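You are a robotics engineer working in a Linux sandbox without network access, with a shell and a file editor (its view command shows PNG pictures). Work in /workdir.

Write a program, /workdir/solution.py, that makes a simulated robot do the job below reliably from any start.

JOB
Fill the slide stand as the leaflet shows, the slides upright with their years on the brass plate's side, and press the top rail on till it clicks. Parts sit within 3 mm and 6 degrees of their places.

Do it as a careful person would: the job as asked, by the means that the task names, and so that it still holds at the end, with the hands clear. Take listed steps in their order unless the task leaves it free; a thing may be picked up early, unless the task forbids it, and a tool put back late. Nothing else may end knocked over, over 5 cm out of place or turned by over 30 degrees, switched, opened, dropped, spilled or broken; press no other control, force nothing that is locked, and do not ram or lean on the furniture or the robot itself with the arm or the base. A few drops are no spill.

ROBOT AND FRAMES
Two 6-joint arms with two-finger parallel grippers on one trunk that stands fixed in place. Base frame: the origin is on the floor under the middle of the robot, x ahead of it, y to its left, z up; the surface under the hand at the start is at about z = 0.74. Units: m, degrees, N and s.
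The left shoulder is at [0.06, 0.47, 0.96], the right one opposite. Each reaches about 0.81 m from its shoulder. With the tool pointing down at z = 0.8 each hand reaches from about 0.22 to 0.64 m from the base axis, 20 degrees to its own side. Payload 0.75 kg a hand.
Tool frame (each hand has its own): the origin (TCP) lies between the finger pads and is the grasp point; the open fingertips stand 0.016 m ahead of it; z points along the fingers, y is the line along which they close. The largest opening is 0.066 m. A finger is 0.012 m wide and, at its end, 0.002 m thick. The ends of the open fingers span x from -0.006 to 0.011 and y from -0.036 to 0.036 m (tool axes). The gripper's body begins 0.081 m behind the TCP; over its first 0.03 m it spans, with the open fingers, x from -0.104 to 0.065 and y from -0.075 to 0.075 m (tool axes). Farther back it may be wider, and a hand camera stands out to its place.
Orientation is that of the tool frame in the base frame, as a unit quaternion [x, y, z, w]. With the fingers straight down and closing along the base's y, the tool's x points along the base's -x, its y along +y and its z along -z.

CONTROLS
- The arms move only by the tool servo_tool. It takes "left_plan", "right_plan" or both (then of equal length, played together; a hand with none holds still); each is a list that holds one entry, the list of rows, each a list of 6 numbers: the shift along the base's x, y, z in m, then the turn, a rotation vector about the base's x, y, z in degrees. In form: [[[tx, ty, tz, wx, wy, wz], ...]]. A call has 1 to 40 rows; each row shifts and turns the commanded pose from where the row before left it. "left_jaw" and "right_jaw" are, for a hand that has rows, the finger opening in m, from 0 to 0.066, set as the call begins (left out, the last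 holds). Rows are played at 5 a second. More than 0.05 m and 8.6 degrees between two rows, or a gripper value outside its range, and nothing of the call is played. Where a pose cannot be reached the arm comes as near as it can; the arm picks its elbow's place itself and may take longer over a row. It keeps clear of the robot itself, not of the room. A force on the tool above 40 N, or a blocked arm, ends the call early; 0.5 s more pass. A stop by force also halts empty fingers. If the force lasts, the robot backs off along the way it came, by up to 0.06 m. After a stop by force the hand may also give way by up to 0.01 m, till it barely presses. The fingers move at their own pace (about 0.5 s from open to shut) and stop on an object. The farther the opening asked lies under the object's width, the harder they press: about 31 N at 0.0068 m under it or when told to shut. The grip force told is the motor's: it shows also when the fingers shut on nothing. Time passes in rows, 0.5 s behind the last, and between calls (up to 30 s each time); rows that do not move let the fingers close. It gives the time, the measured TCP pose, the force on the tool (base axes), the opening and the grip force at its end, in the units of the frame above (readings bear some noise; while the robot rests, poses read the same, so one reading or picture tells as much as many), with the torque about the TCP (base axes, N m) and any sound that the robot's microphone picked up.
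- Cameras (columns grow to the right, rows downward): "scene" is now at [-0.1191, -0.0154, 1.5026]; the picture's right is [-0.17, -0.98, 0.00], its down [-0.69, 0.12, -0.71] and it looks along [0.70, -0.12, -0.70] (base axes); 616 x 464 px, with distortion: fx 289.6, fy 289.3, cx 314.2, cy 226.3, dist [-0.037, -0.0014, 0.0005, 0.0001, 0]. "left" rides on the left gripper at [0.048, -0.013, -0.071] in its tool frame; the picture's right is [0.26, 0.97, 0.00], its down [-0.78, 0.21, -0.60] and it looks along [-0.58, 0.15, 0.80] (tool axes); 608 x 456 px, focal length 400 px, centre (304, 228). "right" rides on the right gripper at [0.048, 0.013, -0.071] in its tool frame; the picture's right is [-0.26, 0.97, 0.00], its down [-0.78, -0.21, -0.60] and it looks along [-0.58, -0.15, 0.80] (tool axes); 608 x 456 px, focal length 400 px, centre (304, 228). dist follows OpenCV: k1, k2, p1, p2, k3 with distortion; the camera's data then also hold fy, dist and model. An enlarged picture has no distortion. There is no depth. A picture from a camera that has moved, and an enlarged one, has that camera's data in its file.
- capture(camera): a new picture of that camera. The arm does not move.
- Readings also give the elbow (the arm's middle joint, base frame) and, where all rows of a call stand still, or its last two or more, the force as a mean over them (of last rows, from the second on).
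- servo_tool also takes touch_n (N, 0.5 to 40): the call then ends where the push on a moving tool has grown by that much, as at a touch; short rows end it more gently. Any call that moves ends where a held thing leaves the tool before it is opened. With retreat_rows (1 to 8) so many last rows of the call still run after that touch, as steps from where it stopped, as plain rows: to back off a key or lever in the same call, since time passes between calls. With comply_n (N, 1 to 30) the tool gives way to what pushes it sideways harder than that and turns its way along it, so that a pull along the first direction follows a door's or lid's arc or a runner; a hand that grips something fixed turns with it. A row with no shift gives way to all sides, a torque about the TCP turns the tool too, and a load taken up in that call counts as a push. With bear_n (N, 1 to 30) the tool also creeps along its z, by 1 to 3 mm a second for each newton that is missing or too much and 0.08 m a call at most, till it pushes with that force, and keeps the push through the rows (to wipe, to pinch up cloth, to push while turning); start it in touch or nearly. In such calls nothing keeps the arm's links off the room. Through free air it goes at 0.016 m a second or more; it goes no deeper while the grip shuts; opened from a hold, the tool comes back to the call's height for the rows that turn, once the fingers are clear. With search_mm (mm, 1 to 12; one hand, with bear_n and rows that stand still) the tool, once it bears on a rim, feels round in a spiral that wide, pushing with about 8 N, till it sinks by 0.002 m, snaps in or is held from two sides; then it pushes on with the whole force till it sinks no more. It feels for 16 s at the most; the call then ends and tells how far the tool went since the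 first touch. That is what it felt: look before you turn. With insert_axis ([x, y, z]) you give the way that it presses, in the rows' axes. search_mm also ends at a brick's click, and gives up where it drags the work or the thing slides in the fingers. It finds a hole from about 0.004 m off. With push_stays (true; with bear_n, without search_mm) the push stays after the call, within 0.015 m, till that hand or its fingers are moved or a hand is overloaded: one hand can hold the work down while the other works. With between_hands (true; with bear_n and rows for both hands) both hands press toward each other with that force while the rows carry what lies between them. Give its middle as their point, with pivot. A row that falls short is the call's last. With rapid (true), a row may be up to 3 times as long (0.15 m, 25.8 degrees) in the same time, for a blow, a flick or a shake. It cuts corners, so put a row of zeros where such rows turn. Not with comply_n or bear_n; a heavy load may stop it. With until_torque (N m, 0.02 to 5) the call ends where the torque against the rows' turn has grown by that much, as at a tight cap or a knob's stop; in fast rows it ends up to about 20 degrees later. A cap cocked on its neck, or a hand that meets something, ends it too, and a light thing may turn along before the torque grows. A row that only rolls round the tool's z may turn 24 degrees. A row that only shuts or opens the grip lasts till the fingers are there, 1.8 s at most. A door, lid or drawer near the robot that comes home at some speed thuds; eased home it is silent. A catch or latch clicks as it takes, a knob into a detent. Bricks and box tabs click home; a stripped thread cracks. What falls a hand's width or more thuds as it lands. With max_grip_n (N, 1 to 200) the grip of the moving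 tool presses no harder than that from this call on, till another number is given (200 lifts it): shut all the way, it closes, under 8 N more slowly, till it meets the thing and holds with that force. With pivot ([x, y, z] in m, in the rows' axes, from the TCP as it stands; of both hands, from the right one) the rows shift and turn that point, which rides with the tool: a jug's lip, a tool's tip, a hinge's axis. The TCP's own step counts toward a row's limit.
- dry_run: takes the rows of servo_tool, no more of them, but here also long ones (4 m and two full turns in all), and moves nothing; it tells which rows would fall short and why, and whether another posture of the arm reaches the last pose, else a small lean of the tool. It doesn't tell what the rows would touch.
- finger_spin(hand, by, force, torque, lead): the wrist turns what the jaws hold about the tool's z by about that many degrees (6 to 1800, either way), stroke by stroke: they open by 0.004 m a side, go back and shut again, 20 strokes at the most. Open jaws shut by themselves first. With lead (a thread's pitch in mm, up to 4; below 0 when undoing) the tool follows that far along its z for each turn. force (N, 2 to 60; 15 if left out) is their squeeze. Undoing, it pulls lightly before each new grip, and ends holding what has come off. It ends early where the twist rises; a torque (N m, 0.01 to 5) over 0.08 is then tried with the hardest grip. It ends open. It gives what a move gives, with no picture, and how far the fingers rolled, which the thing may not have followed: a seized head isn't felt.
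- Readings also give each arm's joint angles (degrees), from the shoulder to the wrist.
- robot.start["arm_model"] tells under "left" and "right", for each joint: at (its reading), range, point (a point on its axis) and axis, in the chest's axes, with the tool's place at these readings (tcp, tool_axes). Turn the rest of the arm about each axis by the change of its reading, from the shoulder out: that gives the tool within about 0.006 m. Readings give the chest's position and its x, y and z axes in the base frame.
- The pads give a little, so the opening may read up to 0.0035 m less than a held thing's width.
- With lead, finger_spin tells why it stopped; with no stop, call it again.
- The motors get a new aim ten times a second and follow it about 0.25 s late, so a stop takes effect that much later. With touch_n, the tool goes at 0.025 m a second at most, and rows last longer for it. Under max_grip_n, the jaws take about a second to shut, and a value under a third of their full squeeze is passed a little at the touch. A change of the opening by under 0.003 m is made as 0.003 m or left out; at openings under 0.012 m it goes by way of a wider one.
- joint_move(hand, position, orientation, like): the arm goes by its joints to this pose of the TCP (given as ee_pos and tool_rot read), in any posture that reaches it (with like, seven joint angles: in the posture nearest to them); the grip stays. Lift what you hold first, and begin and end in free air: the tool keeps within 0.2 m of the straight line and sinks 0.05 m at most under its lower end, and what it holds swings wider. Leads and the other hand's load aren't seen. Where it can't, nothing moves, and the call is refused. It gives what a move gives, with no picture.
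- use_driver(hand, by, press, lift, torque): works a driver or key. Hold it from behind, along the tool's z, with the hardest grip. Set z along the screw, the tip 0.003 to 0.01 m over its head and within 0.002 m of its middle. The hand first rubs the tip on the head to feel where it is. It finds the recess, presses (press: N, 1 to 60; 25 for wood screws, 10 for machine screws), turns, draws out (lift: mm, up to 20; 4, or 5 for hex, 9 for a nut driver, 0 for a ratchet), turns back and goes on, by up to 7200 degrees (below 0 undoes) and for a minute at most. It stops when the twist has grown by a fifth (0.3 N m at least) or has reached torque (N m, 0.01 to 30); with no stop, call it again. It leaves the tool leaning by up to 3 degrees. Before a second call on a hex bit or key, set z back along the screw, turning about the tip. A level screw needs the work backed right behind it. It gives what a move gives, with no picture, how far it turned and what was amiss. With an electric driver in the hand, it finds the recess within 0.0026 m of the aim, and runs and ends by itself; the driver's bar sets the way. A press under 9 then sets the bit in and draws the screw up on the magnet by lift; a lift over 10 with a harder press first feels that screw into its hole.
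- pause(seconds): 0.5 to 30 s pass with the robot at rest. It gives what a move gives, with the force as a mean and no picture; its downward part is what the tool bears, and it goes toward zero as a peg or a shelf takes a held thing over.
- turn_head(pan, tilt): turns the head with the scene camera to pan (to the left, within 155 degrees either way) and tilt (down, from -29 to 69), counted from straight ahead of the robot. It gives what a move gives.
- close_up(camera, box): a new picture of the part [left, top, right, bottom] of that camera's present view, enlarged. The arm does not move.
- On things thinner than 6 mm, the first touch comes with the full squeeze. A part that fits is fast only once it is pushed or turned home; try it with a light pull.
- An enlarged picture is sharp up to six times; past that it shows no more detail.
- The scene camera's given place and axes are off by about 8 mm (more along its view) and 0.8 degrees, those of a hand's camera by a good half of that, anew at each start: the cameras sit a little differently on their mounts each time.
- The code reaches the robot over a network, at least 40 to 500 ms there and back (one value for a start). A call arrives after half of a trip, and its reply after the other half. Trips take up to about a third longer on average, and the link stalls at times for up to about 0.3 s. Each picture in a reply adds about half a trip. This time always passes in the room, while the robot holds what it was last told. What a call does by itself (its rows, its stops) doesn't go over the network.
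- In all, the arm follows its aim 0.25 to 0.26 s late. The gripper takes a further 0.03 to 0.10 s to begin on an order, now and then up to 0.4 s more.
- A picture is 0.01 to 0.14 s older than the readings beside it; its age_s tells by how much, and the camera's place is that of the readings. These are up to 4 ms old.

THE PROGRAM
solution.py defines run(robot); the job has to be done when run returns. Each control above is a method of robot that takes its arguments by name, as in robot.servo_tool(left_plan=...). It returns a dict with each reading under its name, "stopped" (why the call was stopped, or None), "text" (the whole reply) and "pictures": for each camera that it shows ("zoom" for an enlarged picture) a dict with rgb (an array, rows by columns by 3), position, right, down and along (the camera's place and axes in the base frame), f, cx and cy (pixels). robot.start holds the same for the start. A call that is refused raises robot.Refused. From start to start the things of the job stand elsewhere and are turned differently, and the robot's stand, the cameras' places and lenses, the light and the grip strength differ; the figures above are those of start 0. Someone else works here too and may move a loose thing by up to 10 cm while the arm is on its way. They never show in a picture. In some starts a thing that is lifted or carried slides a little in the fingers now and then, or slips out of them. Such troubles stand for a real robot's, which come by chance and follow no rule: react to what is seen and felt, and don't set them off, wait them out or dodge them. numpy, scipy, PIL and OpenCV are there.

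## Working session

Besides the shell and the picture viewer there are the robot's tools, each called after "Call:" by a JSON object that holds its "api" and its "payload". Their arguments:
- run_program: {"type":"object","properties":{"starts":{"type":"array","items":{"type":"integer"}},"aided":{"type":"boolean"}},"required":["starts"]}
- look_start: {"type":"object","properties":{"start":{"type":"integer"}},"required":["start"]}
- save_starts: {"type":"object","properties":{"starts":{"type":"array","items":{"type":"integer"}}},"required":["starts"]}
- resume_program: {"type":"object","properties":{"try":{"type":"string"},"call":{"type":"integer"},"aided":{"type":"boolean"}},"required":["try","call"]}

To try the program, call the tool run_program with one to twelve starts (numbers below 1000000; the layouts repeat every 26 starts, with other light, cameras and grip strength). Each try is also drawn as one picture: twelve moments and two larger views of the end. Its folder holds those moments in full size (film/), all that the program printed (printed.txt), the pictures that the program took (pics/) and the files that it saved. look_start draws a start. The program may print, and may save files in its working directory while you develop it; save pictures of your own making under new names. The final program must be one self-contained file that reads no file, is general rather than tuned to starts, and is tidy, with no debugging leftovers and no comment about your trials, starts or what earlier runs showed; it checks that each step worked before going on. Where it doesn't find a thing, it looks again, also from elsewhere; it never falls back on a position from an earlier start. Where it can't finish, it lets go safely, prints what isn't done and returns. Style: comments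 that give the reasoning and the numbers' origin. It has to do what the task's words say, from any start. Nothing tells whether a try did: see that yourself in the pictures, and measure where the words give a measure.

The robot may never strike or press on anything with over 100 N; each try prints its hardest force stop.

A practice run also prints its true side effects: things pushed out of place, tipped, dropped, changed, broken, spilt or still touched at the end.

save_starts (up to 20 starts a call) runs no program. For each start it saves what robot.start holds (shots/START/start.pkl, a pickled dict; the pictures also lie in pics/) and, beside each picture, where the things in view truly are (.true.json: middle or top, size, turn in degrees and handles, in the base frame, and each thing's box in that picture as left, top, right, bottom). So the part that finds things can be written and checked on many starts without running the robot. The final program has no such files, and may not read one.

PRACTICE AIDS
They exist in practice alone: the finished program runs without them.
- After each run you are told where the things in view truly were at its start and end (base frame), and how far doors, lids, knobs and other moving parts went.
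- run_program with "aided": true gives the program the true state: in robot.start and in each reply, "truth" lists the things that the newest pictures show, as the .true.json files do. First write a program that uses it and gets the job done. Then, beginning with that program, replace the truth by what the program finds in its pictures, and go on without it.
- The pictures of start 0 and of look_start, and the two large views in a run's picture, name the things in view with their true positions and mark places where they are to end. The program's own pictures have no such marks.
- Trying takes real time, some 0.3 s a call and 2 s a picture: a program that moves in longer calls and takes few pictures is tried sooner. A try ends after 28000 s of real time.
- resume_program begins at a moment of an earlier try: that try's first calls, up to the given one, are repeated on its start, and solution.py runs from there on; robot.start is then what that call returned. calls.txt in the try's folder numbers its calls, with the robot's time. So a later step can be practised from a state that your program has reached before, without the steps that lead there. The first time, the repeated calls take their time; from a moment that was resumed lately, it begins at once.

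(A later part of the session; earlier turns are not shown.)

```bash
cd /workdir; ls; wc -l src/*.py dev/*.py; ls runs | tail -20
```

```text
__pycache__
dev
pics
runs
shots
solution.py
src
start0
   168 src/a_geom.py
   304 src/b_vis.py
   353 src/c_arm.py
   138 src/d_plan.py
   199 src/e_scene.py
   658 src/f_job.py
    84 dev/aid.py
     4 dev/build.py
    10 dev/colours.py
    18 dev/dv.py
    30 dev/e1.py
    13 dev/e10.py
    13 dev/e11.py
    24 dev/e12.py
    17 dev/e13.py
    18 dev/e14.py
    37 dev/e2.py
    41 dev/e3.py
    18 dev/e4.py
    23 dev/e5.py
    15 dev/e6.py
    14 dev/e7.py
     9 dev/e8.py
    18 dev/e9.py
     4 dev/ed.py
    33 dev/fd2.py
    66 dev/fitdims.py
    50 dev/fitfinger.py
    33 dev/kin0.py
    15 dev/layouts.py
    11 dev/ov.py
     9 dev/ov2.py
    94 dev/p.py
     4 dev/rd.py
    22 dev/rp.py
    25 dev/sheet.py
    64 dev/sim.py
     9 dev/slips.py
    18 dev/t1.py
    17 dev/t11.py
     9 dev/t12.py
    10 dev/t13.py
    28 dev/t14.py
    12 dev/t15.py
    23 dev/t16.py
    28 dev/t17.py
    10 dev/t18.py
    23 dev/t19.py
    11 dev/t2.py
     4 dev/t20.py
    26 dev/t21.py
    21 dev/t22.py
    24 dev/t23.py
    12 dev/t24.py
     9 dev/t25.py
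    12 dev/t26.py
    14 dev/t27.py
    11 dev/t28.py
     9 dev/t29.py
    41 dev/t3.py
     7 dev/t30.py
    15 dev/t31.py
    15 dev/t32.py
    13 dev/t4.py
    29 dev/t5.py
    16 dev/t6.py
    10 dev/t7.py
    16 dev/t8.py
   127 dev/vis0.py
    61 dev/xlib.py
  3346 total
023_start128
024_start5
025_start5
026_start5
027_start126
027_start13
027_start14
027_start21
027_start24
027_start5
028_start13
028_start5
029_start5
030_start13
030_start21
030_start5
031_start12
031_start13
031_start21
031_start5
```

```bash
cd /workdir; cat src/a_geom.py src/b_vis.py
```

```text
import itertools
import re
from contextlib import suppress
from functools import partial

import cv2
import numpy as np
from scipy.ndimage import uniform_filter1d
from scipy.optimize import linear_sum_assignment
from scipy.sparse import coo_matrix
from scipy.sparse.csgraph import dijkstra
from scipy.spatial import ConvexHull
from scipy.spatial.transform import Rotation

# --------------------------------------------------------------------------------------
# Poses (4 x 4 matrices, metres)
# --------------------------------------------------------------------------------------
inv = np.linalg.inv
norm = np.linalg.norm
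UP = np.array([0.0, 0.0, 1.0])
DOWN = np.diag([-1.0, 1.0, -1.0])       # tool axes with the fingers straight down


def pose(R=np.eye(3), p=(0, 0, 0)):
    T = np.eye(4)
    T[:3, :3], T[:3, 3] = R, p
    return T


def shift(x=0.0, y=0.0, z=0.0):
    return pose(p=(x, y, z))


def turn(axis, degrees):
    c, s = np.cos(np.radians(degrees)), np.sin(np.radians(degrees))
    i, j = {"x": (1, 2), "y": (2, 0), "z": (0, 1)}[axis]
    T = np.eye(4)
    T[i, i], T[i, j], T[j, i], T[j, j] = c, -s, s, c
    return T


def carry(T, points):
    return np.asarray(points) @ T[:3, :3].T + T[:3, 3]


def gap(A, B):
    """The shift (m) and turn (rad), in base axes, that take pose B to pose A."""
    return np.r_[A[:3, 3] - B[:3, 3], Rotation.from_matrix(A[:3, :3] @ B[:3, :3].T).as_rotvec()]


def nudge(T, d):
    """Pose T shifted by d[:3] and turned about its own origin by d[3:], in base axes."""
    return pose(Rotation.from_rotvec(d[3:]).as_matrix() @ T[:3, :3], T[:3, 3] + d[:3])


def yaw_of(T):
    return np.degrees(np.arctan2(T[..., 1, 0], T[..., 0, 0]))


def lean_of(T):
    return np.degrees(np.arccos(np.clip(T[2, 2], -1, 1)))


def wrap(degrees):
    return (degrees + 180) % 360 - 180


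def on_table(x, y, yaw):
    """The pose of something that lies on the table; arrays give an array of poses."""
    x, y, yaw = np.broadcast_arrays(x, y, np.radians(yaw))
    T = np.tile(shift(z=TABLE), x.shape + (1, 1))
    T[..., 0, 0], T[..., 0, 1], T[..., 0, 3] = np.cos(yaw), -np.sin(yaw), x
    T[..., 1, 0], T[..., 1, 1], T[..., 1, 3] = np.sin(yaw), np.cos(yaw), y
    return T


def flattened(T):
    return on_table(T[0, 3], T[1, 3], yaw_of(T))


def spread(mm, degrees):
    """Six standard deviations (m, rad) from one or three each in mm and in degrees."""
    return np.r_[np.ones(3) * mm / 1000, np.ones(3) * np.radians(degrees)]


# --------------------------------------------------------------------------------------
# The things, as unions of convex parts. Sizes were measured in enlarged pictures.
# --------------------------------------------------------------------------------------
TABLE = 0.74
BASE_TOP = 0.0217       # stand: top of the wooden base; origin under its middle, x along the
POST_TOP = 0.132        # row of posts, the brass plate on the -y side
PITCH = 0.0592          # from post to post
SIDE = 0.05             # slide: a square 3 mm thick; origin in its middle, the year on -y
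RAIL_TOP = 0.019        # rail: 200 x 21 mm, origin under its middle, open side down
RAIL_SKIRT = 0.0065     # so far the rail comes down over the posts; the last 2 mm take a push


class Part:
    """A convex solid with its faces (planes) and edges (two corners, two faces)."""

    def __init__(self, corners, stuff):
        self.corners, self.stuff = np.array(corners, float), stuff
        hull = ConvexHull(self.corners)
        planes, face = [], []
        for eq in hull.equations:
            same = [i for i, q in enumerate(planes) if np.abs(eq - q).max() < 1e-6]
            face.append(same[0] if same else len(planes))
            if not same:
                planes.append(eq)
        self.planes = np.array(planes)
        self.edges = np.array([[*np.delete(tri, k), face[i], face[near[k]]]
                               for i, (tri, near) in enumerate(zip(hull.simplices, hull.neighbors))
                               for k in range(3) if near[k] > i and face[near[k]] != face[i]])

    def hit(self, origin, rays):
        """How many ray lengths it is to the part, per ray (inf for a miss)."""
        slope = rays @ self.planes[:, :3].T
        slope[np.abs(slope) < 1e-12] = 1e-12
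        t = -(self.planes[:, :3] @ origin + self.planes[:, 3]) / slope
        enter = np.where(slope < 0, t, -np.inf).max(1)
        leave = np.where(slope > 0, t, np.inf).min(1)
        return np.where((enter < leave) & (leave > 0), enter, np.inf)


def block(x, y, z, stuff, radius=0.0):
    """A box of half sizes x and y between the heights z; bevels stand in for rounded edges."""
    cuts = radius * 0.586 * (1 - np.eye(3)) if radius else [(0, 0, 0)]
    y = y if isinstance(y, tuple) else (-y, y)
    return Part([(sx * (x - c[0]), Y - sy * c[1], Z - sz * c[2]) for sx in (-1, 1)
                 for sy, Y in zip((-1, 1), y) for sz, Z in zip((-1, 1), z) for c in cuts], stuff)


def stand_parts():
    parts = [block(0.12, 0.0448, (0.001, BASE_TOP), "wood", 0.0032)]
    for x in PITCH * np.array([-1.5, -0.5, 0.5, 1.5]):
        # An H in section: two cheeks 4 mm apart that flare to 8.4 mm, and a tapered web.
        cheek = [(0.002, BASE_TOP), (0.006, BASE_TOP), (0.006, POST_TOP), (0.0042, POST_TOP),
                 (0.002, POST_TOP - 0.0057)]
        web = [(0.0039, BASE_TOP), (0.0039, POST_TOP - 0.004), (0.0018, POST_TOP)]
        for s in (-1, 1):
            parts.append(Part([(x + a, s * y, z) for a in (-0.0069, 0.0069) for y, z in cheek], "black"))
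        parts.append(Part([(x + s * w, y, z) for s in (-1, 1) for y in (-0.002, 0.002) for w, z in web], "black"))
    return parts


def finger_parts(opening):
    """The two fingers in the tool frame: wedges from the tip to 64 mm behind the TCP."""
    tip = np.array([(x, y, 0.0168) for x in (-0.0018, 0.0082) for y in (0.0, 0.0017)])
    mid = np.array([(x, y, -0.02) for x in (-0.0148, 0.01555) for y in (0.0035, 0.0179)])
    wedge = np.vstack([tip, tip + 2.2 * (mid - tip)]) + [0, opening / 2, 0]
    return [Part(wedge * [1, s, 1], "finger") for s in (-1, 1)]


def slide_parts(colour):
    """The frame, and on each face the 35 x 23 mm picture, whose rim shows on any background."""
    return [block(SIDE / 2, 0.0015, (-SIDE / 2, SIDE / 2), colour)] + [
        block(0.0174, y, (-0.0113, 0.0114), "not " + colour) for y in ((-0.0016, -0.0015), (0.0015, 0.0016))]


STAND = stand_parts()
RAIL = [block(0.1, 0.0103, (RAIL_SKIRT, RAIL_TOP), "black", 0.0012), block(0.1, 0.0103, (0, RAIL_SKIRT), "black")]
FALLEN_RAIL = [block(0.1, 0.0097, (0, 0.02), "black")]      # on any face, to within half a millimetre
CAP = shift(z=POST_TOP - RAIL_SKIRT)    # the rail's place on the stand
HOLDER = [block(0.072, y, (0.008, 0.018), "wood") for y in ((-0.06, -0.037), (-0.033, 0.033), (0.037, 0.06))]
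HOLDER.append(block(0.072, 0.06, (0, 0.008), "wood"))
SEATS = [shift(x, y, 0.008 + SIDE / 2) for x, y in ((-0.038, -0.035), (0.038, -0.035), (0, 0.035))]
COLOURS = ("red", "yellow", "blue", "green", "white", "purple")
SLIDE = {c: slide_parts(c) for c in COLOURS}


class Thing:
    """Something on the table or in a hand, and where it is believed to be."""

    def __init__(self, name, parts, T, bulk=()):
        self.name, self.parts, self.T = name, parts, T
        self.bulk = bulk        # boxes to keep the hands out of: half length, half width, height


# --------------------------------------------------------------------------------------
# Seeing: the outline of a model is laid over the picture and pulled onto its edges
# --------------------------------------------------------------------------------------
# Hue of each frame as (log R/G, log B/G) against the white table, from enlarged pictures.
HUE = {"red": (0.95, -0.15), "yellow": (0.22, -1.35), "blue": (-0.35, 0.5),
       "green": (-0.5, -0.45), "purple": (0.32, 0.55), "white": (0.0, 0.0)}
WOOD_HUES = ((0.22, -0.36), (0.5, -0.42))       # the holders and the stand's base


def colour_cast(rgb):
    """The camera's hue for white, from a picture whose brighter half is mostly table."""
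    log = np.log(rgb.reshape(-1, 3)[::7] + 6.0)
    light = log.mean(1)
    bright = log[light >= np.percentile(light, 60)]
    return np.median(bright - bright[:, 1:2], axis=0)


class View:
    """One picture, without distortion, and the pose T of its camera."""

    def __init__(self, picture, cast, T=None):
        rgb, self.f = picture["rgb"], picture["f"]
        self.centre = np.array([picture["cx"], picture["cy"]]) - 0.5    # in array indices
        if picture.get("dist") is not None:
            K = np.array([[self.f, 0, picture["cx"]], [0, picture["fy"], picture["cy"]], [0, 0, 1]])
            square = K.copy()
            square[1, 1] = self.f
            rgb = cv2.undistort(rgb, K, np.asarray(picture["dist"], float), None, square)
        self.T = camera_pose(picture) if T is None else T
        self.size = np.array(rgb.shape[1::-1])
        self.rgb = cv2.GaussianBlur(rgb.astype(np.float32), (0, 0), 0.7)
        log = np.log(cv2.GaussianBlur(self.rgb, (0, 0), 0.7) + 6) - cast.astype(np.float32)
        self.light = log.mean(2)
        self.hue = log[..., [0, 2]] - log[..., 1:2]
        self.free = np.ones(rgb.shape[:2], np.uint8)                    # 0 where hidden
        self.likeness_of, self.edges_of = {}, {}

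    def project(self, points):
        c = carry(inv(self.T), points)
        return c[..., :2] / np.maximum(c[..., 2:], 1e-3) * self.f + self.centre

    def rays(self, pixels):
        flat = (np.asarray(pixels, float) - self.centre) / self.f
        return np.concatenate([flat, np.ones_like(flat[..., :1])], -1) @ self.T[:3, :3].T

    def hide(self, thing, margin=4):
        """Rules out the pixels that a thing in front of all others covers."""
        for part in thing.parts:
            hull = cv2.convexHull(self.project(carry(thing.T, part.corners)).clip(-9e3, 9e3).astype(np.int32))
            cv2.fillConvexPoly(self.free, hull, 0)
            cv2.polylines(self.free, [hull], True, 0, 2 * margin)
        self.edges_of = {}

    def at(self, image, pixels):
        """The image's values at pixels (any shape, ending in column, row)."""
        p = np.asarray(pixels, np.float32).reshape(len(pixels), -1, 2)
        out = cv2.remap(image, p[..., 0], p[..., 1], cv2.INTER_LINEAR, borderMode=cv2.BORDER_REPLICATE)
        return out.reshape(np.shape(pixels)[:-1] + image.shape[2:])

    def shows(self, pixels):
        inside = ((pixels > 3) & (pixels < self.size - 4)).all(-1)
        p = np.where(inside[..., None], pixels, 0).round().astype(int)
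        return inside & (self.free[p[..., 1], p[..., 0]] > 0)

    def likeness(self, stuff):
        """An image that is higher on that stuff than around it, by 1 or more at a clear edge."""
        if stuff not in self.likeness_of:
            if stuff in ("black", "finger"):
                image = -self.light / 0.35 - norm(self.hue, axis=2) / 0.4
            elif stuff.startswith("not "):
                image = -self.likeness(stuff[4:])
            elif stuff == "wood":
                image = (self.hue[..., 0] - self.hue[..., 1]) / 0.25
            else:
                hue = np.float32(HUE[stuff])
                image = -np.minimum(norm(self.hue - hue, axis=2), max(0.7, norm(hue))) / 0.25
                if stuff == "white":
                    image = image + self.light / 0.7
            self.likeness_of[stuff] = image.astype(np.float32)
        return self.likeness_of[stuff]

    def edge_map(self, stuff, direction):
        """At a third of the size: how much each place speaks for (up to 0.65) or against
        (-0.35) an outline of that stuff which faces in one of 16 directions; 0 if hidden."""
        if (stuff, direction) not in self.edges_of:
            w, h = self.size // 3
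            small = cv2.resize(self.likeness(stuff)[:3 * h, :3 * w], (w, h), interpolation=cv2.INTER_AREA)
            gx, gy = (cv2.Sobel(small, -1, a, 1 - a) / 4 for a in (1, 0))
            steep = np.hypot(gx, gy) + 1e-6
            angle = direction * np.pi / 8
            facing = np.clip(-(gx * np.cos(angle) + gy * np.sin(angle)) / steep, 0, 1).astype(np.float32)
            free = cv2.erode(self.free, np.ones((5, 5)))[1:3 * h:3, 1:3 * w:3]
            votes = cv2.GaussianBlur(cv2.dilate(np.minimum(steep, 1) * facing ** 8 * free, None), (3, 3), 0)
            self.edges_of[stuff, direction] = np.pad((votes - 0.35) * free, 2 * SEARCH).astype(np.float32)
        return self.edges_of[stuff, direction]


SEARCH = 45     # thirds of pixels: 7 degrees and 15 mm at 0.15 m make some 130 pixels at worst


def camera_pose(picture):
    axes = np.array([picture["right"], picture["down"], picture["along"]], float).T
    return pose(Rotation.from_matrix(axes).as_matrix(), picture["position"])


def first_hit(view, things, rays):
    """Per ray from the camera: how many ray lengths to the first part, and that part's stuff."""
    best, stuff = np.full(len(rays), np.inf), np.full(len(rays), "", "U10")
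    for thing in things:
        back = inv(thing.T)
        origin, local = carry(back, view.T[:3, 3]), rays @ back[:3, :3].T
        for part in thing.parts:
            t = part.hit(origin, local)
            stuff[t < best] = part.stuff
            best = np.minimum(best, t)
    return best, stuff


def outline(view, things, others=(), step=5.0, border=0):
    """Points on the visible outline of things, every few pixels: their places, the picture
    directions that lead out of the thing there, and their stuff."""
    places, normals, stuffs = [np.zeros((0, 3))], [np.zeros((0, 2))], []
    for thing in things:
        to_camera = inv(view.T) @ thing.T
        eye = inv(to_camera)[:3, 3]
        for part in thing.parts:
            facing = part.planes[:, :3] @ eye + part.planes[:, 3]
            front, corners = facing > 0, carry(to_camera, part.corners)
            # Seen at a glancing angle, a varnished side mirrors the table and has no clear rim.
            glancing = front & (facing < 0.2 * norm(eye)) & (part.planes[:, 2] ** 2 < 0.01) & (part.stuff == "wood")
            for a, b, f, g in part.edges[front[part.edges[:, 2]] != front[part.edges[:, 3]]]:
                A, B = sorted((corners[a], corners[b]), key=lambda c: c[2])
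                if B[2] < 0.031 or glancing[f] or glancing[g]:
                    continue
                if A[2] < 0.03:
                    A = A + (B - A) * (0.03 - A[2]) / (B[2] - A[2])
                run = (B[:2] / B[2] - A[:2] / A[2]) * view.f
                # Only the rail's short ends tell where it is; its long edges must not outvote them.
                spacing = step * (np.clip(norm(B - A) / 0.04, 0.35, 3.5) if thing.name == "rail" else 1)
                n = min(int(norm(run) / spacing + 0.3), 400)
                if n:
                    s = (np.arange(n)[:, None] + 0.5) / n
                    places.append(A + (B - A) * s * A[2] / (s * A[2] + (1 - s) * B[2]))
                    across = np.cross(A, B)
                    out = -np.sign(across @ corners.mean(0)) * across[:2] / norm(across[:2])
                    normals.append(np.tile(out, (n, 1)))
                    stuffs += [part.stuff] * n
    places, normals, stuffs = carry(view.T, np.vstack(places)), np.vstack(normals), np.array(stuffs, "U10")
    pixels = view.project(places)
    keep = ((pixels > -border) & (pixels < view.size + border)).all(1)
    places, normals, stuffs, pixels = places[keep], normals[keep], stuffs[keep], pixels[keep]
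    scene, rays = [*things, *others], places - view.T[:3, 3]
    keep = first_hit(view, scene, rays)[0] > 1 - 0.0005 / norm(rays, axis=1)
    for beside in (1, 3):       # black on black, or wood on wood, makes no edge
        keep &= first_hit(view, scene, view.rays(pixels + beside * normals))[1] != stuffs
    return places[keep], normals[keep], stuffs[keep]


def edge_offsets(view, pixels, normals, stuffs, reach):
    """How many pixels along its normal the best edge lies from each point (nan for none)."""
    s = np.arange(-reach - 2, reach + 2.1, 0.5)
    line = pixels[:, None] + s[:, None] * normals[:, None]
    along = normals[:, None, ::-1] * [1.5, -1.5]
    colour = sum(view.at(view.rgb, line + k * along) for k in (-1, 0, 1)) / 3
    step = norm(colour[:, 4:] - colour[:, :-4], axis=2)
    drop = np.zeros_like(step)
    for stuff in set(stuffs):
        like = view.at(view.likeness(stuff), line[stuffs == stuff])
        drop[stuffs == stuff] = like[:, :-4] - like[:, 4:]
    drop[stuffs == "white"] = np.maximum(drop[stuffs == "white"], 0.2)      # may be darker than the table
    s, line = s[2:-2], line[:, 2:-2]
    merit = np.minimum(drop, 1.5) * np.exp(-0.5 * (s / reach) ** 2) * (step > 6) * (drop > 0.12) * view.shows(line)
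    merit[:, 1:-1] *= (step[:, 1:-1] >= step[:, 2:]) & (step[:, 1:-1] >= step[:, :-2])
    k = merit[:, 1:-1].argmax(1) + 1
    a, b, c = (step[np.arange(len(k)), k + i] for i in (-1, 0, 1))
    offset = s[k] + 0.25 * (a - c) / np.minimum(a - 2 * b + c, -1e-6)       # top of the parabola
    return np.where(merit[np.arange(len(k)), k] > 0, offset, np.nan)


class Fit:
    """A rigid motion that brings things onto their edges in one or more views. The motion is
    reckoned in `frame`, where `sigma` says how far each of its six parts is expected to go."""

    def __init__(self, views, things, others, frame, sigma, start=np.zeros(6)):
        self.views, self.things, self.others = views, things, others
        self.frame, self.sigma, self.d = frame, sigma, np.array(start)
        self.points = self.agree = 0

    @property
    def motion(self):
        return self.frame @ nudge(np.eye(4), self.d) @ inv(self.frame)

    @property
    def share(self):
        return self.agree / max(self.points, 1)

    @property
    def support(self):
        return self.agree - 0.4 * self.points

    @property
    def score(self):
        return self.support - 1.5 * np.sum((self.d / self.sigma) ** 2)

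    def good(self, share=0.5, points=30):
        return self.share >= share and self.agree >= points

    def refine(self, reaches=(6, 4, 3, 2, 2)):
        for reach in reaches:
            moved = [Thing(t.name, t.parts, self.motion @ t.T) for t in self.things]
            rows, offsets, self.points = [np.zeros((0, 6))], [np.zeros(0)], 0
            for view in self.views:
                places, normals, stuffs = outline(view, moved, self.others)
                pixels = view.project(places)
                shown = view.shows(pixels)
                if shown.any():
                    places, normals, pixels = places[shown], normals[shown], pixels[shown]
                    offsets.append(edge_offsets(view, pixels, normals, stuffs[shown], reach))
                    # pixels along the normal per metre of shift, and per radian of turn
                    depth = carry(inv(view.T), places)[:, 2:]
                    pull = np.c_[normals * view.f, -np.sum(normals * (pixels - view.centre), 1)] / depth
                    pull = pull @ view.T[:3, :3].T @ self.frame[:3, :3]
                    rows.append(np.c_[pull, np.cross(carry(inv(self.frame), places) - self.d[:3], pull)])
                    self.points += len(places)
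            J, r = np.vstack(rows), np.concatenate(offsets)
            J, r = J[np.isfinite(r)], r[np.isfinite(r)]
            step, stiff = np.zeros(6), self.sigma ** -2.0
            for width in (reach, reach / 2, reach / 3, reach / 4):      # stray edges count less and less
                weight = 1 / (1 + ((r - J @ step) / width) ** 2) ** 2 / (reach / 2) ** 2
                step = np.linalg.solve(J.T @ (J * weight[:, None]) + np.diag(stiff), J.T @ (weight * r) - stiff * self.d)
            self.d = gap(nudge(nudge(np.eye(4), self.d), step), np.eye(4))
            self.agree = int(np.sum(np.abs(r - J @ step) < 1.0))
        return self


def fit_near(views, things, others, frame, sigma):
    return Fit(views, things, others, frame, sigma).refine()


def fit_wide(view, things, others, frame, sigma, guesses=60):
    """Like fit_near, for things that may be far from where they are expected: outlines for
    many likely motions are slid over the picture, and the best matches are refined."""
    tried = [Fit([view], things, others, frame, sigma)]
    places, normals, stuffs = outline(view, things, others, step=7.0, border=60)
    if len(places) > 5:
        pick = np.linspace(0, len(places) - 1, min(len(places), 170)).astype(int)
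        places, normals, stuffs = places[pick], normals[pick], stuffs[pick]
        maps = [view.edge_map(s, int(round(np.arctan2(n[1], n[0]) * 8 / np.pi)) % 16) for s, n in zip(stuffs, normals)]
        near = view.shows(view.project(places))
        middle = places[near if near.sum() > 5 else slice(None)].mean(0)

        def seen(d, points):
            return view.project(carry(frame @ nudge(np.eye(4), d) @ inv(frame), points))

        # The likeliest motion for a given shift of the middle in the picture.
        J = np.array([seen(1e-4 * e, middle) - seen(np.zeros(6), middle) for e in np.eye(6)]).T * 1e4
        scatter = inv(J * sigma ** 2 @ J.T + np.eye(2))
        explain = (J * sigma ** 2).T @ scatter
        slid = 3.0 * (np.indices((2 * SEARCH + 1,) * 2)[::-1].transpose(1, 2, 0) - SEARCH)
        unlikely = np.einsum("yxi,ij,yxj->yx", slid, scatter, slid)
        limit = np.array(maps[0].shape[::-1]) - 2 * SEARCH - 1
        rng, found = np.random.default_rng(0), []
        for k in range(guesses):
            # Later guesses stay close to the best ones so far.
            around = sorted(found, key=lambda f: -f[0])[k % 4][1] if k >= guesses // 2 else np.zeros(6)
            d = rng.normal(size=6) * sigma * (0 if k == 0 else 0.5 if k >= guesses // 2 else 1)
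            d = around + d - explain @ (J @ d)
            cells = ((seen(d, places) - 1) / 3).round().astype(int) + SEARCH
            votes = -0.7 * np.einsum("yxi,ij,yxj->yx", slid + J @ d, scatter, slid + J @ d) if k else -0.7 * unlikely
            for image, (x, y) in zip(maps, cells):
                if 0 <= x <= limit[0] and 0 <= y <= limit[1]:
                    votes = votes + image[y:y + 2 * SEARCH + 1, x:x + 2 * SEARCH + 1]
            best = np.unravel_index(votes.argmax(), votes.shape)
            found.append((votes[best], d + explain @ slid[best]))
        for _, d in sorted(found, key=lambda f: -f[0]):
            if len(tried) < 5 and all(np.abs(seen(d, places) - seen(t.d, places)).max() > 9 for t in tried[1:]):
                tried.append(Fit([view], things, others, frame, sigma, d))
    return max((fit.refine((10, 7, 4, 3)) for fit in tried), key=lambda fit: fit.score).refine((3, 2, 2))


def slid_along(fit, bar):
    """The long edges of a bar fit anywhere along its length, and almost as well nearer to a camera
    or farther from it. Each of these ways is tried for a better fit of the ends."""
    for way in [bar[:3, 0]] + [bar[:3, 3] - view.T[:3, 3] for view in fit.views]:
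        step = np.r_[fit.frame[:3, :3].T @ way / norm(way), 0, 0, 0]
        fit = max([fit] + [Fit(fit.views, fit.things, fit.others, fit.frame, fit.sigma, fit.d + step * s).refine((6, 4, 3, 2, 2))
                           for s in (-0.016, -0.008, 0, 0.008, 0.016)], key=lambda f: f.score)
    return fit


def fit_either(view, things, others, frame, near, far):
    """The near fit if it is convincing, else the better of it and the wide one."""
    fit = fit_near([view], things, others, frame, near)
    return fit if fit.good(0.78) else max(fit, fit_wide(view, things, others, frame, far), key=lambda f: f.score)
```

```bash
cd /workdir; cat src/c_arm.py src/d_plan.py
```

```text
# --------------------------------------------------------------------------------------
# The arms
# --------------------------------------------------------------------------------------
SHOULDER = {"left": np.array([0.06, 0.47, 0.96]), "right": np.array([0.06, -0.47, 0.96])}
UPPER_ARM, FOREARM, HAND = 0.3058, 0.3, 0.2     # from the arm model in robot.start
UPPER_ARM_BEND = 11.2                           # degrees; the elbow stands ahead of the upper arm
STRETCH = 0.6                                   # shoulder to wrist, with the arm all but straight
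# The joints' ranges; the wrist stays 15 degrees bent, as it would flip over when straight.
LIMITS = np.array([[-170, -90, 0, -100, 15, -175], [170, 70, 160, 100, 126, 175]])
STIFFNESS = np.array([150, 280, 250, 50, 150, 10])      # N m per radian, from pushes against a stop
# Where the open fingers and the gripper's body stand out farthest, in the tool frame.
HAND_TIPS = np.array([(0, -0.055, -0.02, 1), (0, 0.055, -0.02, 1), (-0.104, 0, -0.081, 1), (0.065, 0, -0.081, 1),
                      (0, -0.075, -0.081, 1), (0, 0.075, -0.081, 1)])
OPEN = 0.066
CLEAR = 0.965       # TCP height at which a hanging slide passes the posts (0.872) with 4 cm to spare


class Trouble(Exception):
    """A step did not work out; the text says how."""


class Dropped(Trouble):
    def __init__(self, thing):
        super().__init__(f"the {thing.name} slipped out of the fingers")
        self.thing = thing


def posture(side, T):
    """Shoulder-to-wrist distance and the six joint angles (elbow up) for tool poses."""
    wrist = T[..., :3, 3] - HAND * T[..., :3, 2] - SHOULDER[side]
    stretch, (x, y, z) = norm(wrist, axis=-1), np.moveaxis(wrist, -1, 0)
    waist, slope = np.arctan2(y, x), np.arctan2(np.hypot(x, y), z)
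    upper, fore = (np.arccos(np.clip((a * a + stretch ** 2 - b * b) / (2 * a * stretch), -1, 1))
                   for a, b in ((UPPER_ARM, FOREARM), (FOREARM, UPPER_ARM)))
    shoulder, pitch = slope - upper - np.radians(UPPER_ARM_BEND), slope + fore
    along = np.stack([np.cos(waist) * np.sin(pitch), np.sin(waist) * np.sin(pitch), np.cos(pitch)], -1)
    across = np.stack([-np.sin(waist), np.cos(waist), 0 * waist], -1)
    M = np.stack([np.cross(across, along), across, along], -2) @ T[..., :3, :3]     # tool in forearm axes
    return stretch, np.degrees([waist, shoulder, pitch - shoulder, np.arctan2(M[..., 1, 2], M[..., 0, 2]),
                                np.arccos(np.clip(M[..., 2, 2], -1, 1)), np.arctan2(M[..., 2, 1], -M[..., 2, 0])])


def tool_pose(side, q):
    """The tool pose for six joint angles."""
    return (shift(*SHOULDER[side]) @ turn("z", q[0]) @ turn("y", q[1] + UPPER_ARM_BEND) @ shift(z=UPPER_ARM)
            @ turn("y", q[2] - UPPER_ARM_BEND) @ shift(z=FOREARM)
            @ turn("z", q[3]) @ turn("y", q[4]) @ turn("z", q[5]) @ shift(z=HAND))


def slack(side, T):
    """How far (m) a pose is inside the arm's range; a degree counts as 3 mm. The straighter the
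    wrist, the farther its two rolling joints must go to turn the tool by a degree."""
    stretch, q = posture(side, T)
    degrees = np.minimum(q.T - LIMITS[0], LIMITS[1] - q.T).T
    degrees[[3, 5]] *= np.sin(np.radians(q[4]))
    # As dry runs show, the robot keeps the wrist 0.14 m ahead of its middle, and the hand off
    # its platform, which ends at x = 0.195 and z = 0.82 with the margin.
    x, z = (T[..., axis, :] @ HAND_TIPS.T for axis in (0, 2))
    trunk = np.minimum(T[..., 0, 3] - HAND * T[..., 0, 2] - 0.14, np.maximum(x - 0.195, z - 0.82).min(-1))
    return np.min([STRETCH - stretch, 0.003 * degrees.min(0), trunk], axis=0)


def joints(side, T):
    """The joint angles for T, or for a pose near it that is within the arm's range."""
    wrist = T[:3, 3] - HAND * T[:3, 2] - SHOULDER[side]
    excess = max(1 - np.sqrt((STRETCH - 0.008) ** 2 - wrist[2] ** 2) / norm(wrist[:2]), 0)
    return np.clip(posture(side, shift(*-excess * wrist[:2]) @ T)[1], LIMITS[0] + 2, LIMITS[1] - 2)


def route(side, A, B, step, degrees=7.5):
    """Poses along the straight way from A to B; the wrist rolls the way round that is open."""
    axis = np.cross(A[:3, 2], B[:3, 2])
    tilt = axis * np.arctan2(norm(axis), A[:3, 2] @ B[:3, 2]) / max(norm(axis), 1e-9)
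    roll = yaw_of(inv(nudge(A, np.r_[0, 0, 0, tilt])) @ B)
    roll += 360 * round((posture(side, B)[1][5] - posture(side, A)[1][5] - roll) / 360)
    d = np.r_[B[:3, 3] - A[:3, 3], tilt]
    n = int(np.ceil(max(norm(d[:3]) / step, np.hypot(np.degrees(norm(tilt)), roll) / degrees, 0.1)))
    return [nudge(A, d * s) @ turn("z", roll * s) for s in np.arange(1, n + 1) / n]


def at_height(T, z):
    return shift(z=z - T[2, 3]) @ T


def swing(side, A, B):
    """Poses from A to B by even steps of the joints, which unlike the straight way never leave
    the arm's range. None is lower than both ends."""
    a, b, d = joints(side, A), joints(side, B), gap(B, A)
    n = int(max(norm(d[:3]) / 0.038, np.degrees(norm(d[3:])) / 7.5, np.abs(b - a).max() / 8)) + 1
    poses = [tool_pose(side, q) for q in np.linspace(a, b, n + 1)[1:]]
    return [at_height(T, max(T[2, 3], min(A[2, 3], B[2, 3]))) for T in poses]


class Link:
    """The robot and its newest readings."""

    def __init__(self, robot):
        self.robot, self.now, self.clicks = robot, robot.start, 0

    def call(self, control, **arguments):
        reply = getattr(self.robot, control)(**arguments)
        if "left_ee_pos" in reply:
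            self.now = reply
        self.clicks += bool(re.search("heard:.*(snap|click)", reply["text"]))
        return reply


class Arm:
    """One arm. Three poses of its tool are kept apart: the commanded one, the one the motors
    read (joint friction lies between the two), and the true one, which only the camera shows.
    All targets given to the methods are true poses."""

    def __init__(self, link, side):
        self.link, self.side = link, side
        self.sense = np.zeros(6)                            # which way each joint last moved
        self.resume()
        self.errors = []                                    # (reading, true pose less reading)
        self.load = self.held = self.span = None            # what it carries, its pose in the hand, its width
        self.source = None                                  # where the hand took it
        picture = link.now["pictures"][side]
        self.mount = inv(self.read) @ camera_pose(picture)
        self.cast = colour_cast(picture["rgb"])
        self.home = pose(DOWN, (0.28, 0.44 * np.sign(SHOULDER[side][1]), 1.06))

    def reading(self, name):
        return self.link.now[f"{self.side}_{name}"]

    @property
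    def read(self):
        return pose(Rotation.from_quat(self.reading("tool_rot")).as_matrix(), self.reading("ee_pos"))

    def error(self, T):
        """True pose less reading near T, from the looks taken so far: near and recent ones
        count most. Unseen errors are taken to be zero."""
        total, weights = np.zeros(6), 1e-5
        for age, (where, error) in enumerate(reversed(self.errors)):
            d = gap(T, nudge(where, error))
            weight = 0.7 ** min(age, 6) / (0.03 + norm(d[:3]) / 0.05 + norm(d[3:]) / 0.4) ** 3
            total, weights = total + weight * error, weights + weight
        return total / weights

    @property
    def true(self):
        if self.errors and np.array_equal(self.errors[-1][0], self.read):
            return nudge(*self.errors[-1])
        return nudge(self.read, self.error(nudge(self.read, self.error(self.read))))

    def learn(self, true):
        self.errors = [e for e in self.errors if not np.array_equal(e[0], self.read)]
        self.errors.append((self.read, gap(true, self.read)))

    def to_reading(self, T):
        return nudge(T, -self.error(T))

    def slack(self, T):
        """As slack(), for true poses that lie close together."""
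        error = self.error(np.reshape(T, (-1, 4, 4))[0])
        read = np.array(T)
        read[..., :3, :3] = Rotation.from_rotvec(-error[3:]).as_matrix() @ read[..., :3, :3]
        read[..., :3, 3] -= error[:3]
        return slack(self.side, read)

    def lead(self, q):
        """The command at which the joints come to rest at q. Each stops short on the side it
        came from; the shoulder's friction and sag grow with the arm's reach. (Degrees, measured
        by stepping the joints to and fro.)"""
        reach = UPPER_ARM * np.sin(np.radians(q[1] + UPPER_ARM_BEND)) + FOREARM * np.sin(np.radians(q[1] + q[2]))
        friction = np.array([0.1, 0.15 + 1.35 * reach, 0.45, 0.18, 0.25, 0.1])
        return tool_pose(self.side, q + friction * self.sense + [0, 1.3 - 3.7 * reach, 0.15, 0, -0.9, 0])

    def play(self, readings, jaw=None, touching=False, **options):
        """Leads the tool through these poses, as they are to be read; without any it holds still.
        A stop that was not asked for is trouble."""
        rows, q = [], posture(self.side, self.aim)[1]
        for k, T in enumerate(readings):
            before, q = q, joints(self.side, T)
            self.sense = np.clip(self.sense + (q - before) / 0.1, -1, 1)
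            # A first row takes up the friction, so that all joints set off together.
            for command in [self.lead(before)] * (k == 0) + [self.lead(q)]:
                d = gap(command, self.command)
                n = int(max(norm(d[:3]) / 0.049, np.degrees(norm(d[3:])) / 8.5)) + 1
                rows += [[*(d[:3] / n).tolist(), *np.degrees(d[3:] / n).tolist()]] * n
                self.command = command
        if jaw is not None:
            options[self.side + "_jaw"] = float(jaw)
        rows = rows or [[0.0] * 6] * 3
        for first in range(0, len(rows), 40):
            reply = self.link.call("servo_tool", **{self.side + "_plan": [rows[first:first + 40]]}, **options)
            if self.load and self.reading("width") < self.span - 0.003:
                lost, self.load = self.load, None
                self.resume()
                raise Dropped(lost)
            if reply["stopped"]:
                self.resume()
                if "touch_n" in options:
                    return reply
                raise Trouble(f"the {self.side} arm was stopped: {reply['stopped']}")
            if "out of reach" in reply["text"]:     # the robot has then cut the command short
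                self.resume()
                if norm(gap(self.read, tool_pose(self.side, q)) / spread(25, 10)) > 1:
                    raise Trouble(f"the {self.side} arm fell short of its aim")
                return reply
        if touching:
            self.aim = readings[-1] if readings else self.aim
        elif readings:      # a third of each miss is noise, which must not be chased
            self.aim = self.read
            self.command = nudge(self.command, 0.7 * gap(self.lead(posture(self.side, self.aim)[1]), self.command))
        return reply

    def resume(self):
        """Takes the command to be where the tool stands."""
        self.aim = self.read
        self.command = self.lead(posture(self.side, self.aim)[1])

    def grip(self, jaw, **options):
        self.play([], jaw, **options)
        return self.reading("width")

    def carry_off(self, thing):
        self.load, self.held, self.span = thing, inv(self.true) @ thing.T, self.reading("width")
        self.source = self.true

    def bringing(self, target):
        """The tool pose that brings the load to the target. A tilt of about a degree is left as it
        is: the wrist's backlash would swallow the turn and shift the tool instead."""
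        load = self.true @ self.held
        d = gap(target, load)
        d[3:5] *= norm(d[3:5]) > np.radians(1.1)
        return nudge(load, d) @ inv(self.held)

    def glide(self, *targets, step=0.035, **options):
        poses = [self.aim]
        for T in targets:
            poses += route(self.side, poses[-1], self.to_reading(T), step)
        return self.play(poses[1:], **options)

    def move_by(self, x=0.0, y=0.0, z=0.0, step=0.01, **options):
        return self.play(route(self.side, self.aim, shift(x, y, z) @ self.aim, step), **options)

    def travel(self, *targets, **options):
        """Up to the clear height, across by way of the targets, and down to the last."""
        targets = [self.to_reading(T) for T in targets]
        above = [at_height(T, max(T[2, 3], CLEAR)) for T in (self.aim, *targets)]
        across = [T for A, B in zip(above, above[1:]) for T in swing(self.side, A, B)]
        self.play(route(self.side, self.aim, above[0], 0.035) + across
                  + route(self.side, above[-1], targets[-1], 0.035), **options)

    def relax(self):
        """Brings the command to where the tool stands, so that it neither pushes nor pulls."""
        self.aim, self.sense = self.read, np.zeros(6)
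        self.play([self.aim], touching=True)

    def give(self):
        """The joints are springs: so far must the command be moved for the tool to lift with 1 N
        and to do nothing else. (A command that is merely higher also pulls sideways.)"""
        q = posture(self.side, self.read)[1]
        J = np.array([gap(tool_pose(self.side, q + e), self.read) for e in 0.1 * np.eye(6)]).T / np.radians(0.1)
        return J @ (J[2] / STIFFNESS)

    def press(self, is_done):
        """Pushes straight down, harder and harder till is_done(), and lets up again."""
        start, give, trim = self.read, self.give(), np.zeros(6)
        for force in range(4, 37, 3):
            if is_done() or self.reading("force")[2] > 33:      # the robot stops at 40 N
                break
            self.play(route(self.side, self.aim, nudge(start, trim - force * give), 0.004), touching=True)
            trim[:2] -= gap(self.read, start)[:2]
            trace("press", force, gap(self.read, start), self.reading("force"))
        self.play(route(self.side, self.aim, at_height(start, self.read[2, 3]), 0.008), touching=True)
        return is_done()

    def park(self):
        if norm(self.read[:3, 3] - self.home[:3, 3]) > 0.04:
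            try:
                self.travel(self.home)
            except Trouble:
                # The robot may find a way of its own: up first, and the next time home.
                T = self.home if self.read[2, 3] > CLEAR - 0.03 else at_height(self.read, CLEAR)
                self.link.call("joint_move", hand=self.side, position=T[:3, 3].tolist(), like=list(self.reading("joint angles")),
                               orientation=Rotation.from_matrix(T[:3, :3]).as_quat().tolist())
                self.resume()
                raise

    def settle(self, target, within=0.001, **options):
        """Moves slowly to the target, and again while the reading is off it."""
        wanted = self.to_reading(target)
        for _ in range(3):
            self.play(route(self.side, self.aim, wanted, 0.012), **options)
            miss = gap(wanted, self.read)
            if norm(miss[:2]) < within and abs(miss[2]) < 2 * within:
                break
        return miss

    def feel_down(self):
        """Lowers the hand in small steps till it meets something. Friction alone can leave the
        hand behind or raise the force, but not both."""
        forces = []
        for _ in range(13):
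            self.move_by(z=-0.004, step=0.004, touching=True)
            forces.append(self.reading("force")[2])
            behind = self.read[2, 3] - self.aim[2, 3]
            if behind > 0.004 and forces[-1] > forces[0] + 4 or behind > 0.011:
                return
        raise Trouble("the table is not felt")

    def feel_table(self):
        """Touches the table with a fingertip, which tells the hand's true height."""
        self.feel_down()
        tips = np.vstack([carry(self.true, part.corners) for part in finger_parts(self.reading("width"))])
        trace("felt", float(1e3 * (tips[:, 2].min() - TABLE)))
        self.learn(shift(z=TABLE - tips[:, 2].min()) @ self.true)

    def fingers(self, tool):
        return Thing("fingers", finger_parts(self.reading("width")), tool)

    def look(self):
        picture = self.link.call("capture", camera=self.side)["pictures"][self.side]
        view = View(picture, self.cast, self.true @ self.mount)
        view.hide(self.fingers(self.true))
        return view

    def find_mount(self):
        """The camera sits up to 12 mm off its given place; the fingers' outline shows where."""
        view = self.look()
        view.T, view.free[:] = self.mount, 1
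        fingers, sigma = [self.fingers(np.eye(4))], spread([4, 4, 7], 0.25)
        fits = [fit_wide(view, fingers, [], self.mount, sigma)]
        fits += [Fit([view], fingers, [], self.mount, sigma, [0, 0, z, 0, 0, 0]).refine((30, 20, 10, 6, 3, 2))
                 for z in (-0.012, 0, 0.012)]
        fit = max(fits, key=lambda f: f.score)
        if fit.good(0.7):
            self.mount = inv(fit.motion) @ self.mount
        return fit.good(0.7)

    def locate(self, view, things, others=(), mm=7.0, degrees=3.0):
        """Fits the things in the hand camera's view and learns from that where the hand truly
        is. Returns the fit, or None if the things are not where they should be."""
        tool, bar = self.true, things[0].name == "rail"
        # A plain bar shows neither its roll nor its distance well. Roll and height are therefore
        # held nearly fixed; the height is read to 4 mm, while the head places things to 11 mm.
        frame, free = pose(things[0].T[:3, :3], tool[:3, 3]), np.array([1, 1, 0.4, 0.1, 1, 1]) if bar else 1
        fit = fit_either(view, things, others, frame, free * spread(mm, degrees), free * spread([11, 11, 5], 3))
        if bar:
            fit = slid_along(fit, things[0].T)
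        trace("locate", view, fit)
        # The head's and the arm's errors add up to 3 cm at most; if it takes more, the things have moved.
        if not fit.good(0.4 if things[0].parts is FALLEN_RAIL else 0.5, 20 if bar else 30) or norm(fit.d[:3]) > 0.04:
            return None
        self.learn(inv(fit.motion) @ tool)
        view.T = self.true @ self.mount
        return fit


# --------------------------------------------------------------------------------------
# Grips (the tool's pose in the frame of the thing), and ways across the table
# --------------------------------------------------------------------------------------
STAND_BULK = [(0.12, 0.045, BASE_TOP), (0.1, 0.011, POST_TOP + RAIL_TOP - RAIL_SKIRT)]
RAIL_BULK = [(0.1, 0.011, RAIL_TOP)]
HOLDER_BULK = [(0.072, 0.06, 0.018), (0.064, 0.037, 0.008 + SIDE)]
# The underside of the gripper's body, as the task gives it.
BODY = np.array([(x, y, -0.081) for x in np.linspace(-0.104, 0.065, 7) for y in np.linspace(-0.075, 0.075, 7)])
# The free table top: its front edge is at x = 0.19, and the leaflet stands behind x = 0.75.
ROOM = np.array([[0.2, -0.52], [0.74, 0.52]])


def slide_grip(tilt):
    """A slide is taken by its side edges, with the camera on the year's side: from there it
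    sees both the slide and the posts. The grip is 29 mm deep, which leaves 21 mm to go into the
    grooves. Tilting towards the camera's side adds reach."""
    return shift(z=0.002) @ turn("x", tilt) @ turn("z", 90) @ pose(DOWN) @ shift(-0.003, 0, -0.011)


def top_grip(x, z, spin, tilt, roll=0):
    """A grip from above with the pads' middle at (x, 0, z). At spin 0 and 180 the jaws close
    across the thing; tilt turns about the line of closing, roll turns that line out of level."""
    return (shift(x, 0, z) @ turn("x", roll) @ turn("z", spin) @ pose(DOWN) @ turn("y", tilt)
            @ shift(-0.003, 0, -0.011))


def top_grips(xs, z, spins, tilts, rolls=(0,)):
    """Grips with their drawbacks: upright ones near the middle guide a thing best."""
    return [(top_grip(x, z + abs(roll) / 3000, spin, tilt, roll), abs(x) / 0.03 + abs(tilt) / 25 + abs(roll) / 4)
            for x, spin, tilt, roll in itertools.product(xs, spins, tilts, rolls)]


TILTS = (0, -15, 15, -30, 30, -45, 45)
POST_GRIPS = top_grips(PITCH * np.array([-1.5, -0.5, 0.5, 1.5]), POST_TOP - 0.022, (0, 180), TILTS)
BARE_POST_GRIPS = top_grips(PITCH * np.array([-1.5, -0.5, 0.5, 1.5]), POST_TOP - 0.022, (0, 90, 180, 270), TILTS)
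RAIL_GRIPS = top_grips((0, -0.04, 0.04, -0.08, 0.08), 0.012, (0, 180), TILTS, (0, -16, 16))
CAPPING_GRIPS = top_grips((0, -0.015, 0.015), 0.0075, (0, 180), (0, -10, 10, -20, 20, -30, 30))
CAPPED_GRIPS = [(CAP @ G, cost) for G, cost in top_grips((0, -0.04, 0.04, -0.085, 0.085), 0.009, (0, 180), TILTS)]


def clearance(T, points, things):
    """How far points of the tool keep from things, for tool poses T."""
    points, least = points @ np.swapaxes(T[..., :3, :3], -1, -2) + T[..., None, :3, 3], np.inf
    for thing in things:
        local = carry(inv(thing.T), points)
        local[..., :2] = np.abs(local[..., :2])
        for box in thing.bulk:
            least = np.minimum(least, (local - box).max(-1).min(-1))
    return least


def body_clearance(T, things):
    """How far the gripper's body keeps from the table and from things."""
    return np.minimum((T[..., 2, :3] @ BODY.T).min(-1) + T[..., 2, 3] - TABLE, clearance(T, BODY, things))


def hand_clearance(T, other):
    """The gap between two hands, each taken as a ball round its fingers and one round its body."""
    balls = (((0, 0, -0.02, 1), 0.045), ((-0.02, 0, -0.11, 1), 0.115))
    return np.min([norm(T @ a - other @ b, axis=-1) - r - s for a, r in balls for b, s in balls], axis=0)


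def finger_clearance(T, opening, things):
    corners = np.array([part.corners for part in finger_parts(opening)])
    points = [corners[:, :4] + s * (corners[:, 4:] - corners[:, :4]) for s in np.linspace(0, 1, 6)]
    return clearance(T, np.reshape(points, (-1, 3)), things)


class Floor:
    """All the ways in which one thing can lie on the table, in steps of 15 mm and 7.5 degrees,
    and the cheapest way to slide it to each of them."""

    def __init__(self, thing, obstacles, grips, arms):
        self.x, self.y = (p + 0.015 * np.arange(*np.round((ends - p) / 0.015)) for p, ends in zip(thing.T[:2, 3], ROOM.T))
        self.yaw = yaw_of(thing.T) + 7.5 * np.arange(48)
        self.places = np.stack(np.meshgrid(self.x, self.y, self.yaw, indexing="ij"), -1)
        room = self.room(thing, obstacles)
        in_reach = False
        for wrist in np.unique(np.round([carry(G, [0, 0, -HAND]) for G, _ in grips], 2), axis=0):
            x, y, z = self.where(wrist)
            for sx, sy, sz in (SHOULDER[arm.side] for arm in arms):
                in_reach = in_reach | ((x - sx) ** 2 + (y - sy) ** 2 < 0.585 ** 2 - (z - sz) ** 2)
        index = np.arange(room.size).reshape(room.shape)
        start = index[np.abs(self.x - thing.T[0, 3]).argmin(), np.abs(self.y - thing.T[1, 3]).argmin(), 0]
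        passable = (room > 0.001) & in_reach | (index == start)
        passable[[0, -1]] = passable[:, [0, -1]] = False
        # A step costs its length, times a toll that grows steeply near other things.
        toll, edges = 1 + (0.02 / (room.ravel() + 0.001)) ** 2, []
        for step in list(itertools.product((-1, 0, 1), repeat=3))[:13]:
            both = passable & np.roll(passable, step, (0, 1, 2))
            a, b = index[both], np.roll(index, step, (0, 1, 2))[both]
            edges.append((norm(np.multiply(step, [0.015, 0.015, 0.011])) * (toll[a] + toll[b]) / 2, a, b))
        cost, a, b = map(np.concatenate, zip(*edges))
        graph = coo_matrix((cost, (a, b)), shape=(index.size,) * 2)
        self.cost, self.previous = dijkstra(graph, False, start, return_predecessors=True)

    def where(self, point):
        """x, y and z of a point of the thing, as arrays that broadcast over all places."""
        x, y, z = (on_table(0, 0, self.yaw)[:, :3] @ [*point, 1]).T
        return self.x[:, None, None] + x, self.y[:, None] + y, z

    def room(self, thing, obstacles, pixel=0.002):
        """Per place, the gap between the thing's rim and the obstacles or the table's rim."""
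        free = np.zeros(((ROOM[1] - ROOM[0]) / pixel).astype(int)[::-1], np.uint8)
        free[1:-1, 1:-1] = 1
        for other in obstacles:
            corners = carry(other.T, np.array([(1, 1, 0), (1, -1, 0), (-1, -1, 0), (-1, 1, 0)]) * other.bulk[0])
            cv2.fillConvexPoly(free, ((corners[:, :2] - ROOM[0]) / pixel).round().astype(np.int32), 0)
        distance = cv2.distanceTransform(free, cv2.DIST_L2, 5).T * pixel
        (a, b, _), room = thing.bulk[0], np.inf
        for x, y in itertools.product(np.linspace(-a, a, 17), np.linspace(-b, b, 2 + int(b / 0.009))):
            if abs(x) == a or abs(y) == b:
                cells = zip(self.where((x, y, 0)), ROOM[0], distance.shape)
                room = np.minimum(room, distance[tuple(((p - low) / pixel).round().astype(int).clip(0, n - 1) for p, low, n in cells)])
        return room

    def way(self, penalty):
        """The poses on the way to the place where cost and penalty are least, or None. The
        penalty is a function of poses; the cheapest places are asked first."""
        places = self.places.reshape(-1, 3)
        order = np.argsort(self.cost)[:np.isfinite(self.cost).sum()]
        least, nodes = np.inf, None
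        for first in range(0, len(order), 1500):
            batch = order[first:first + 1500]
            if self.cost[batch[0]] < least:
                total = self.cost[batch] + penalty(on_table(*places[batch].T))
                if total.min() < least:
                    least, nodes = total.min(), [batch[total.argmin()]]
        if nodes is None:
            return None
        while self.previous[nodes[-1]] >= 0:
            nodes.append(self.previous[nodes[-1]])
        places = places[nodes[::-1]]
        places[:, 2] = np.degrees(np.unwrap(np.radians(places[:, 2])))
        places[1:-1] = uniform_filter1d(places, 3, axis=0)[1:-1]
        return on_table(*places.T)
```

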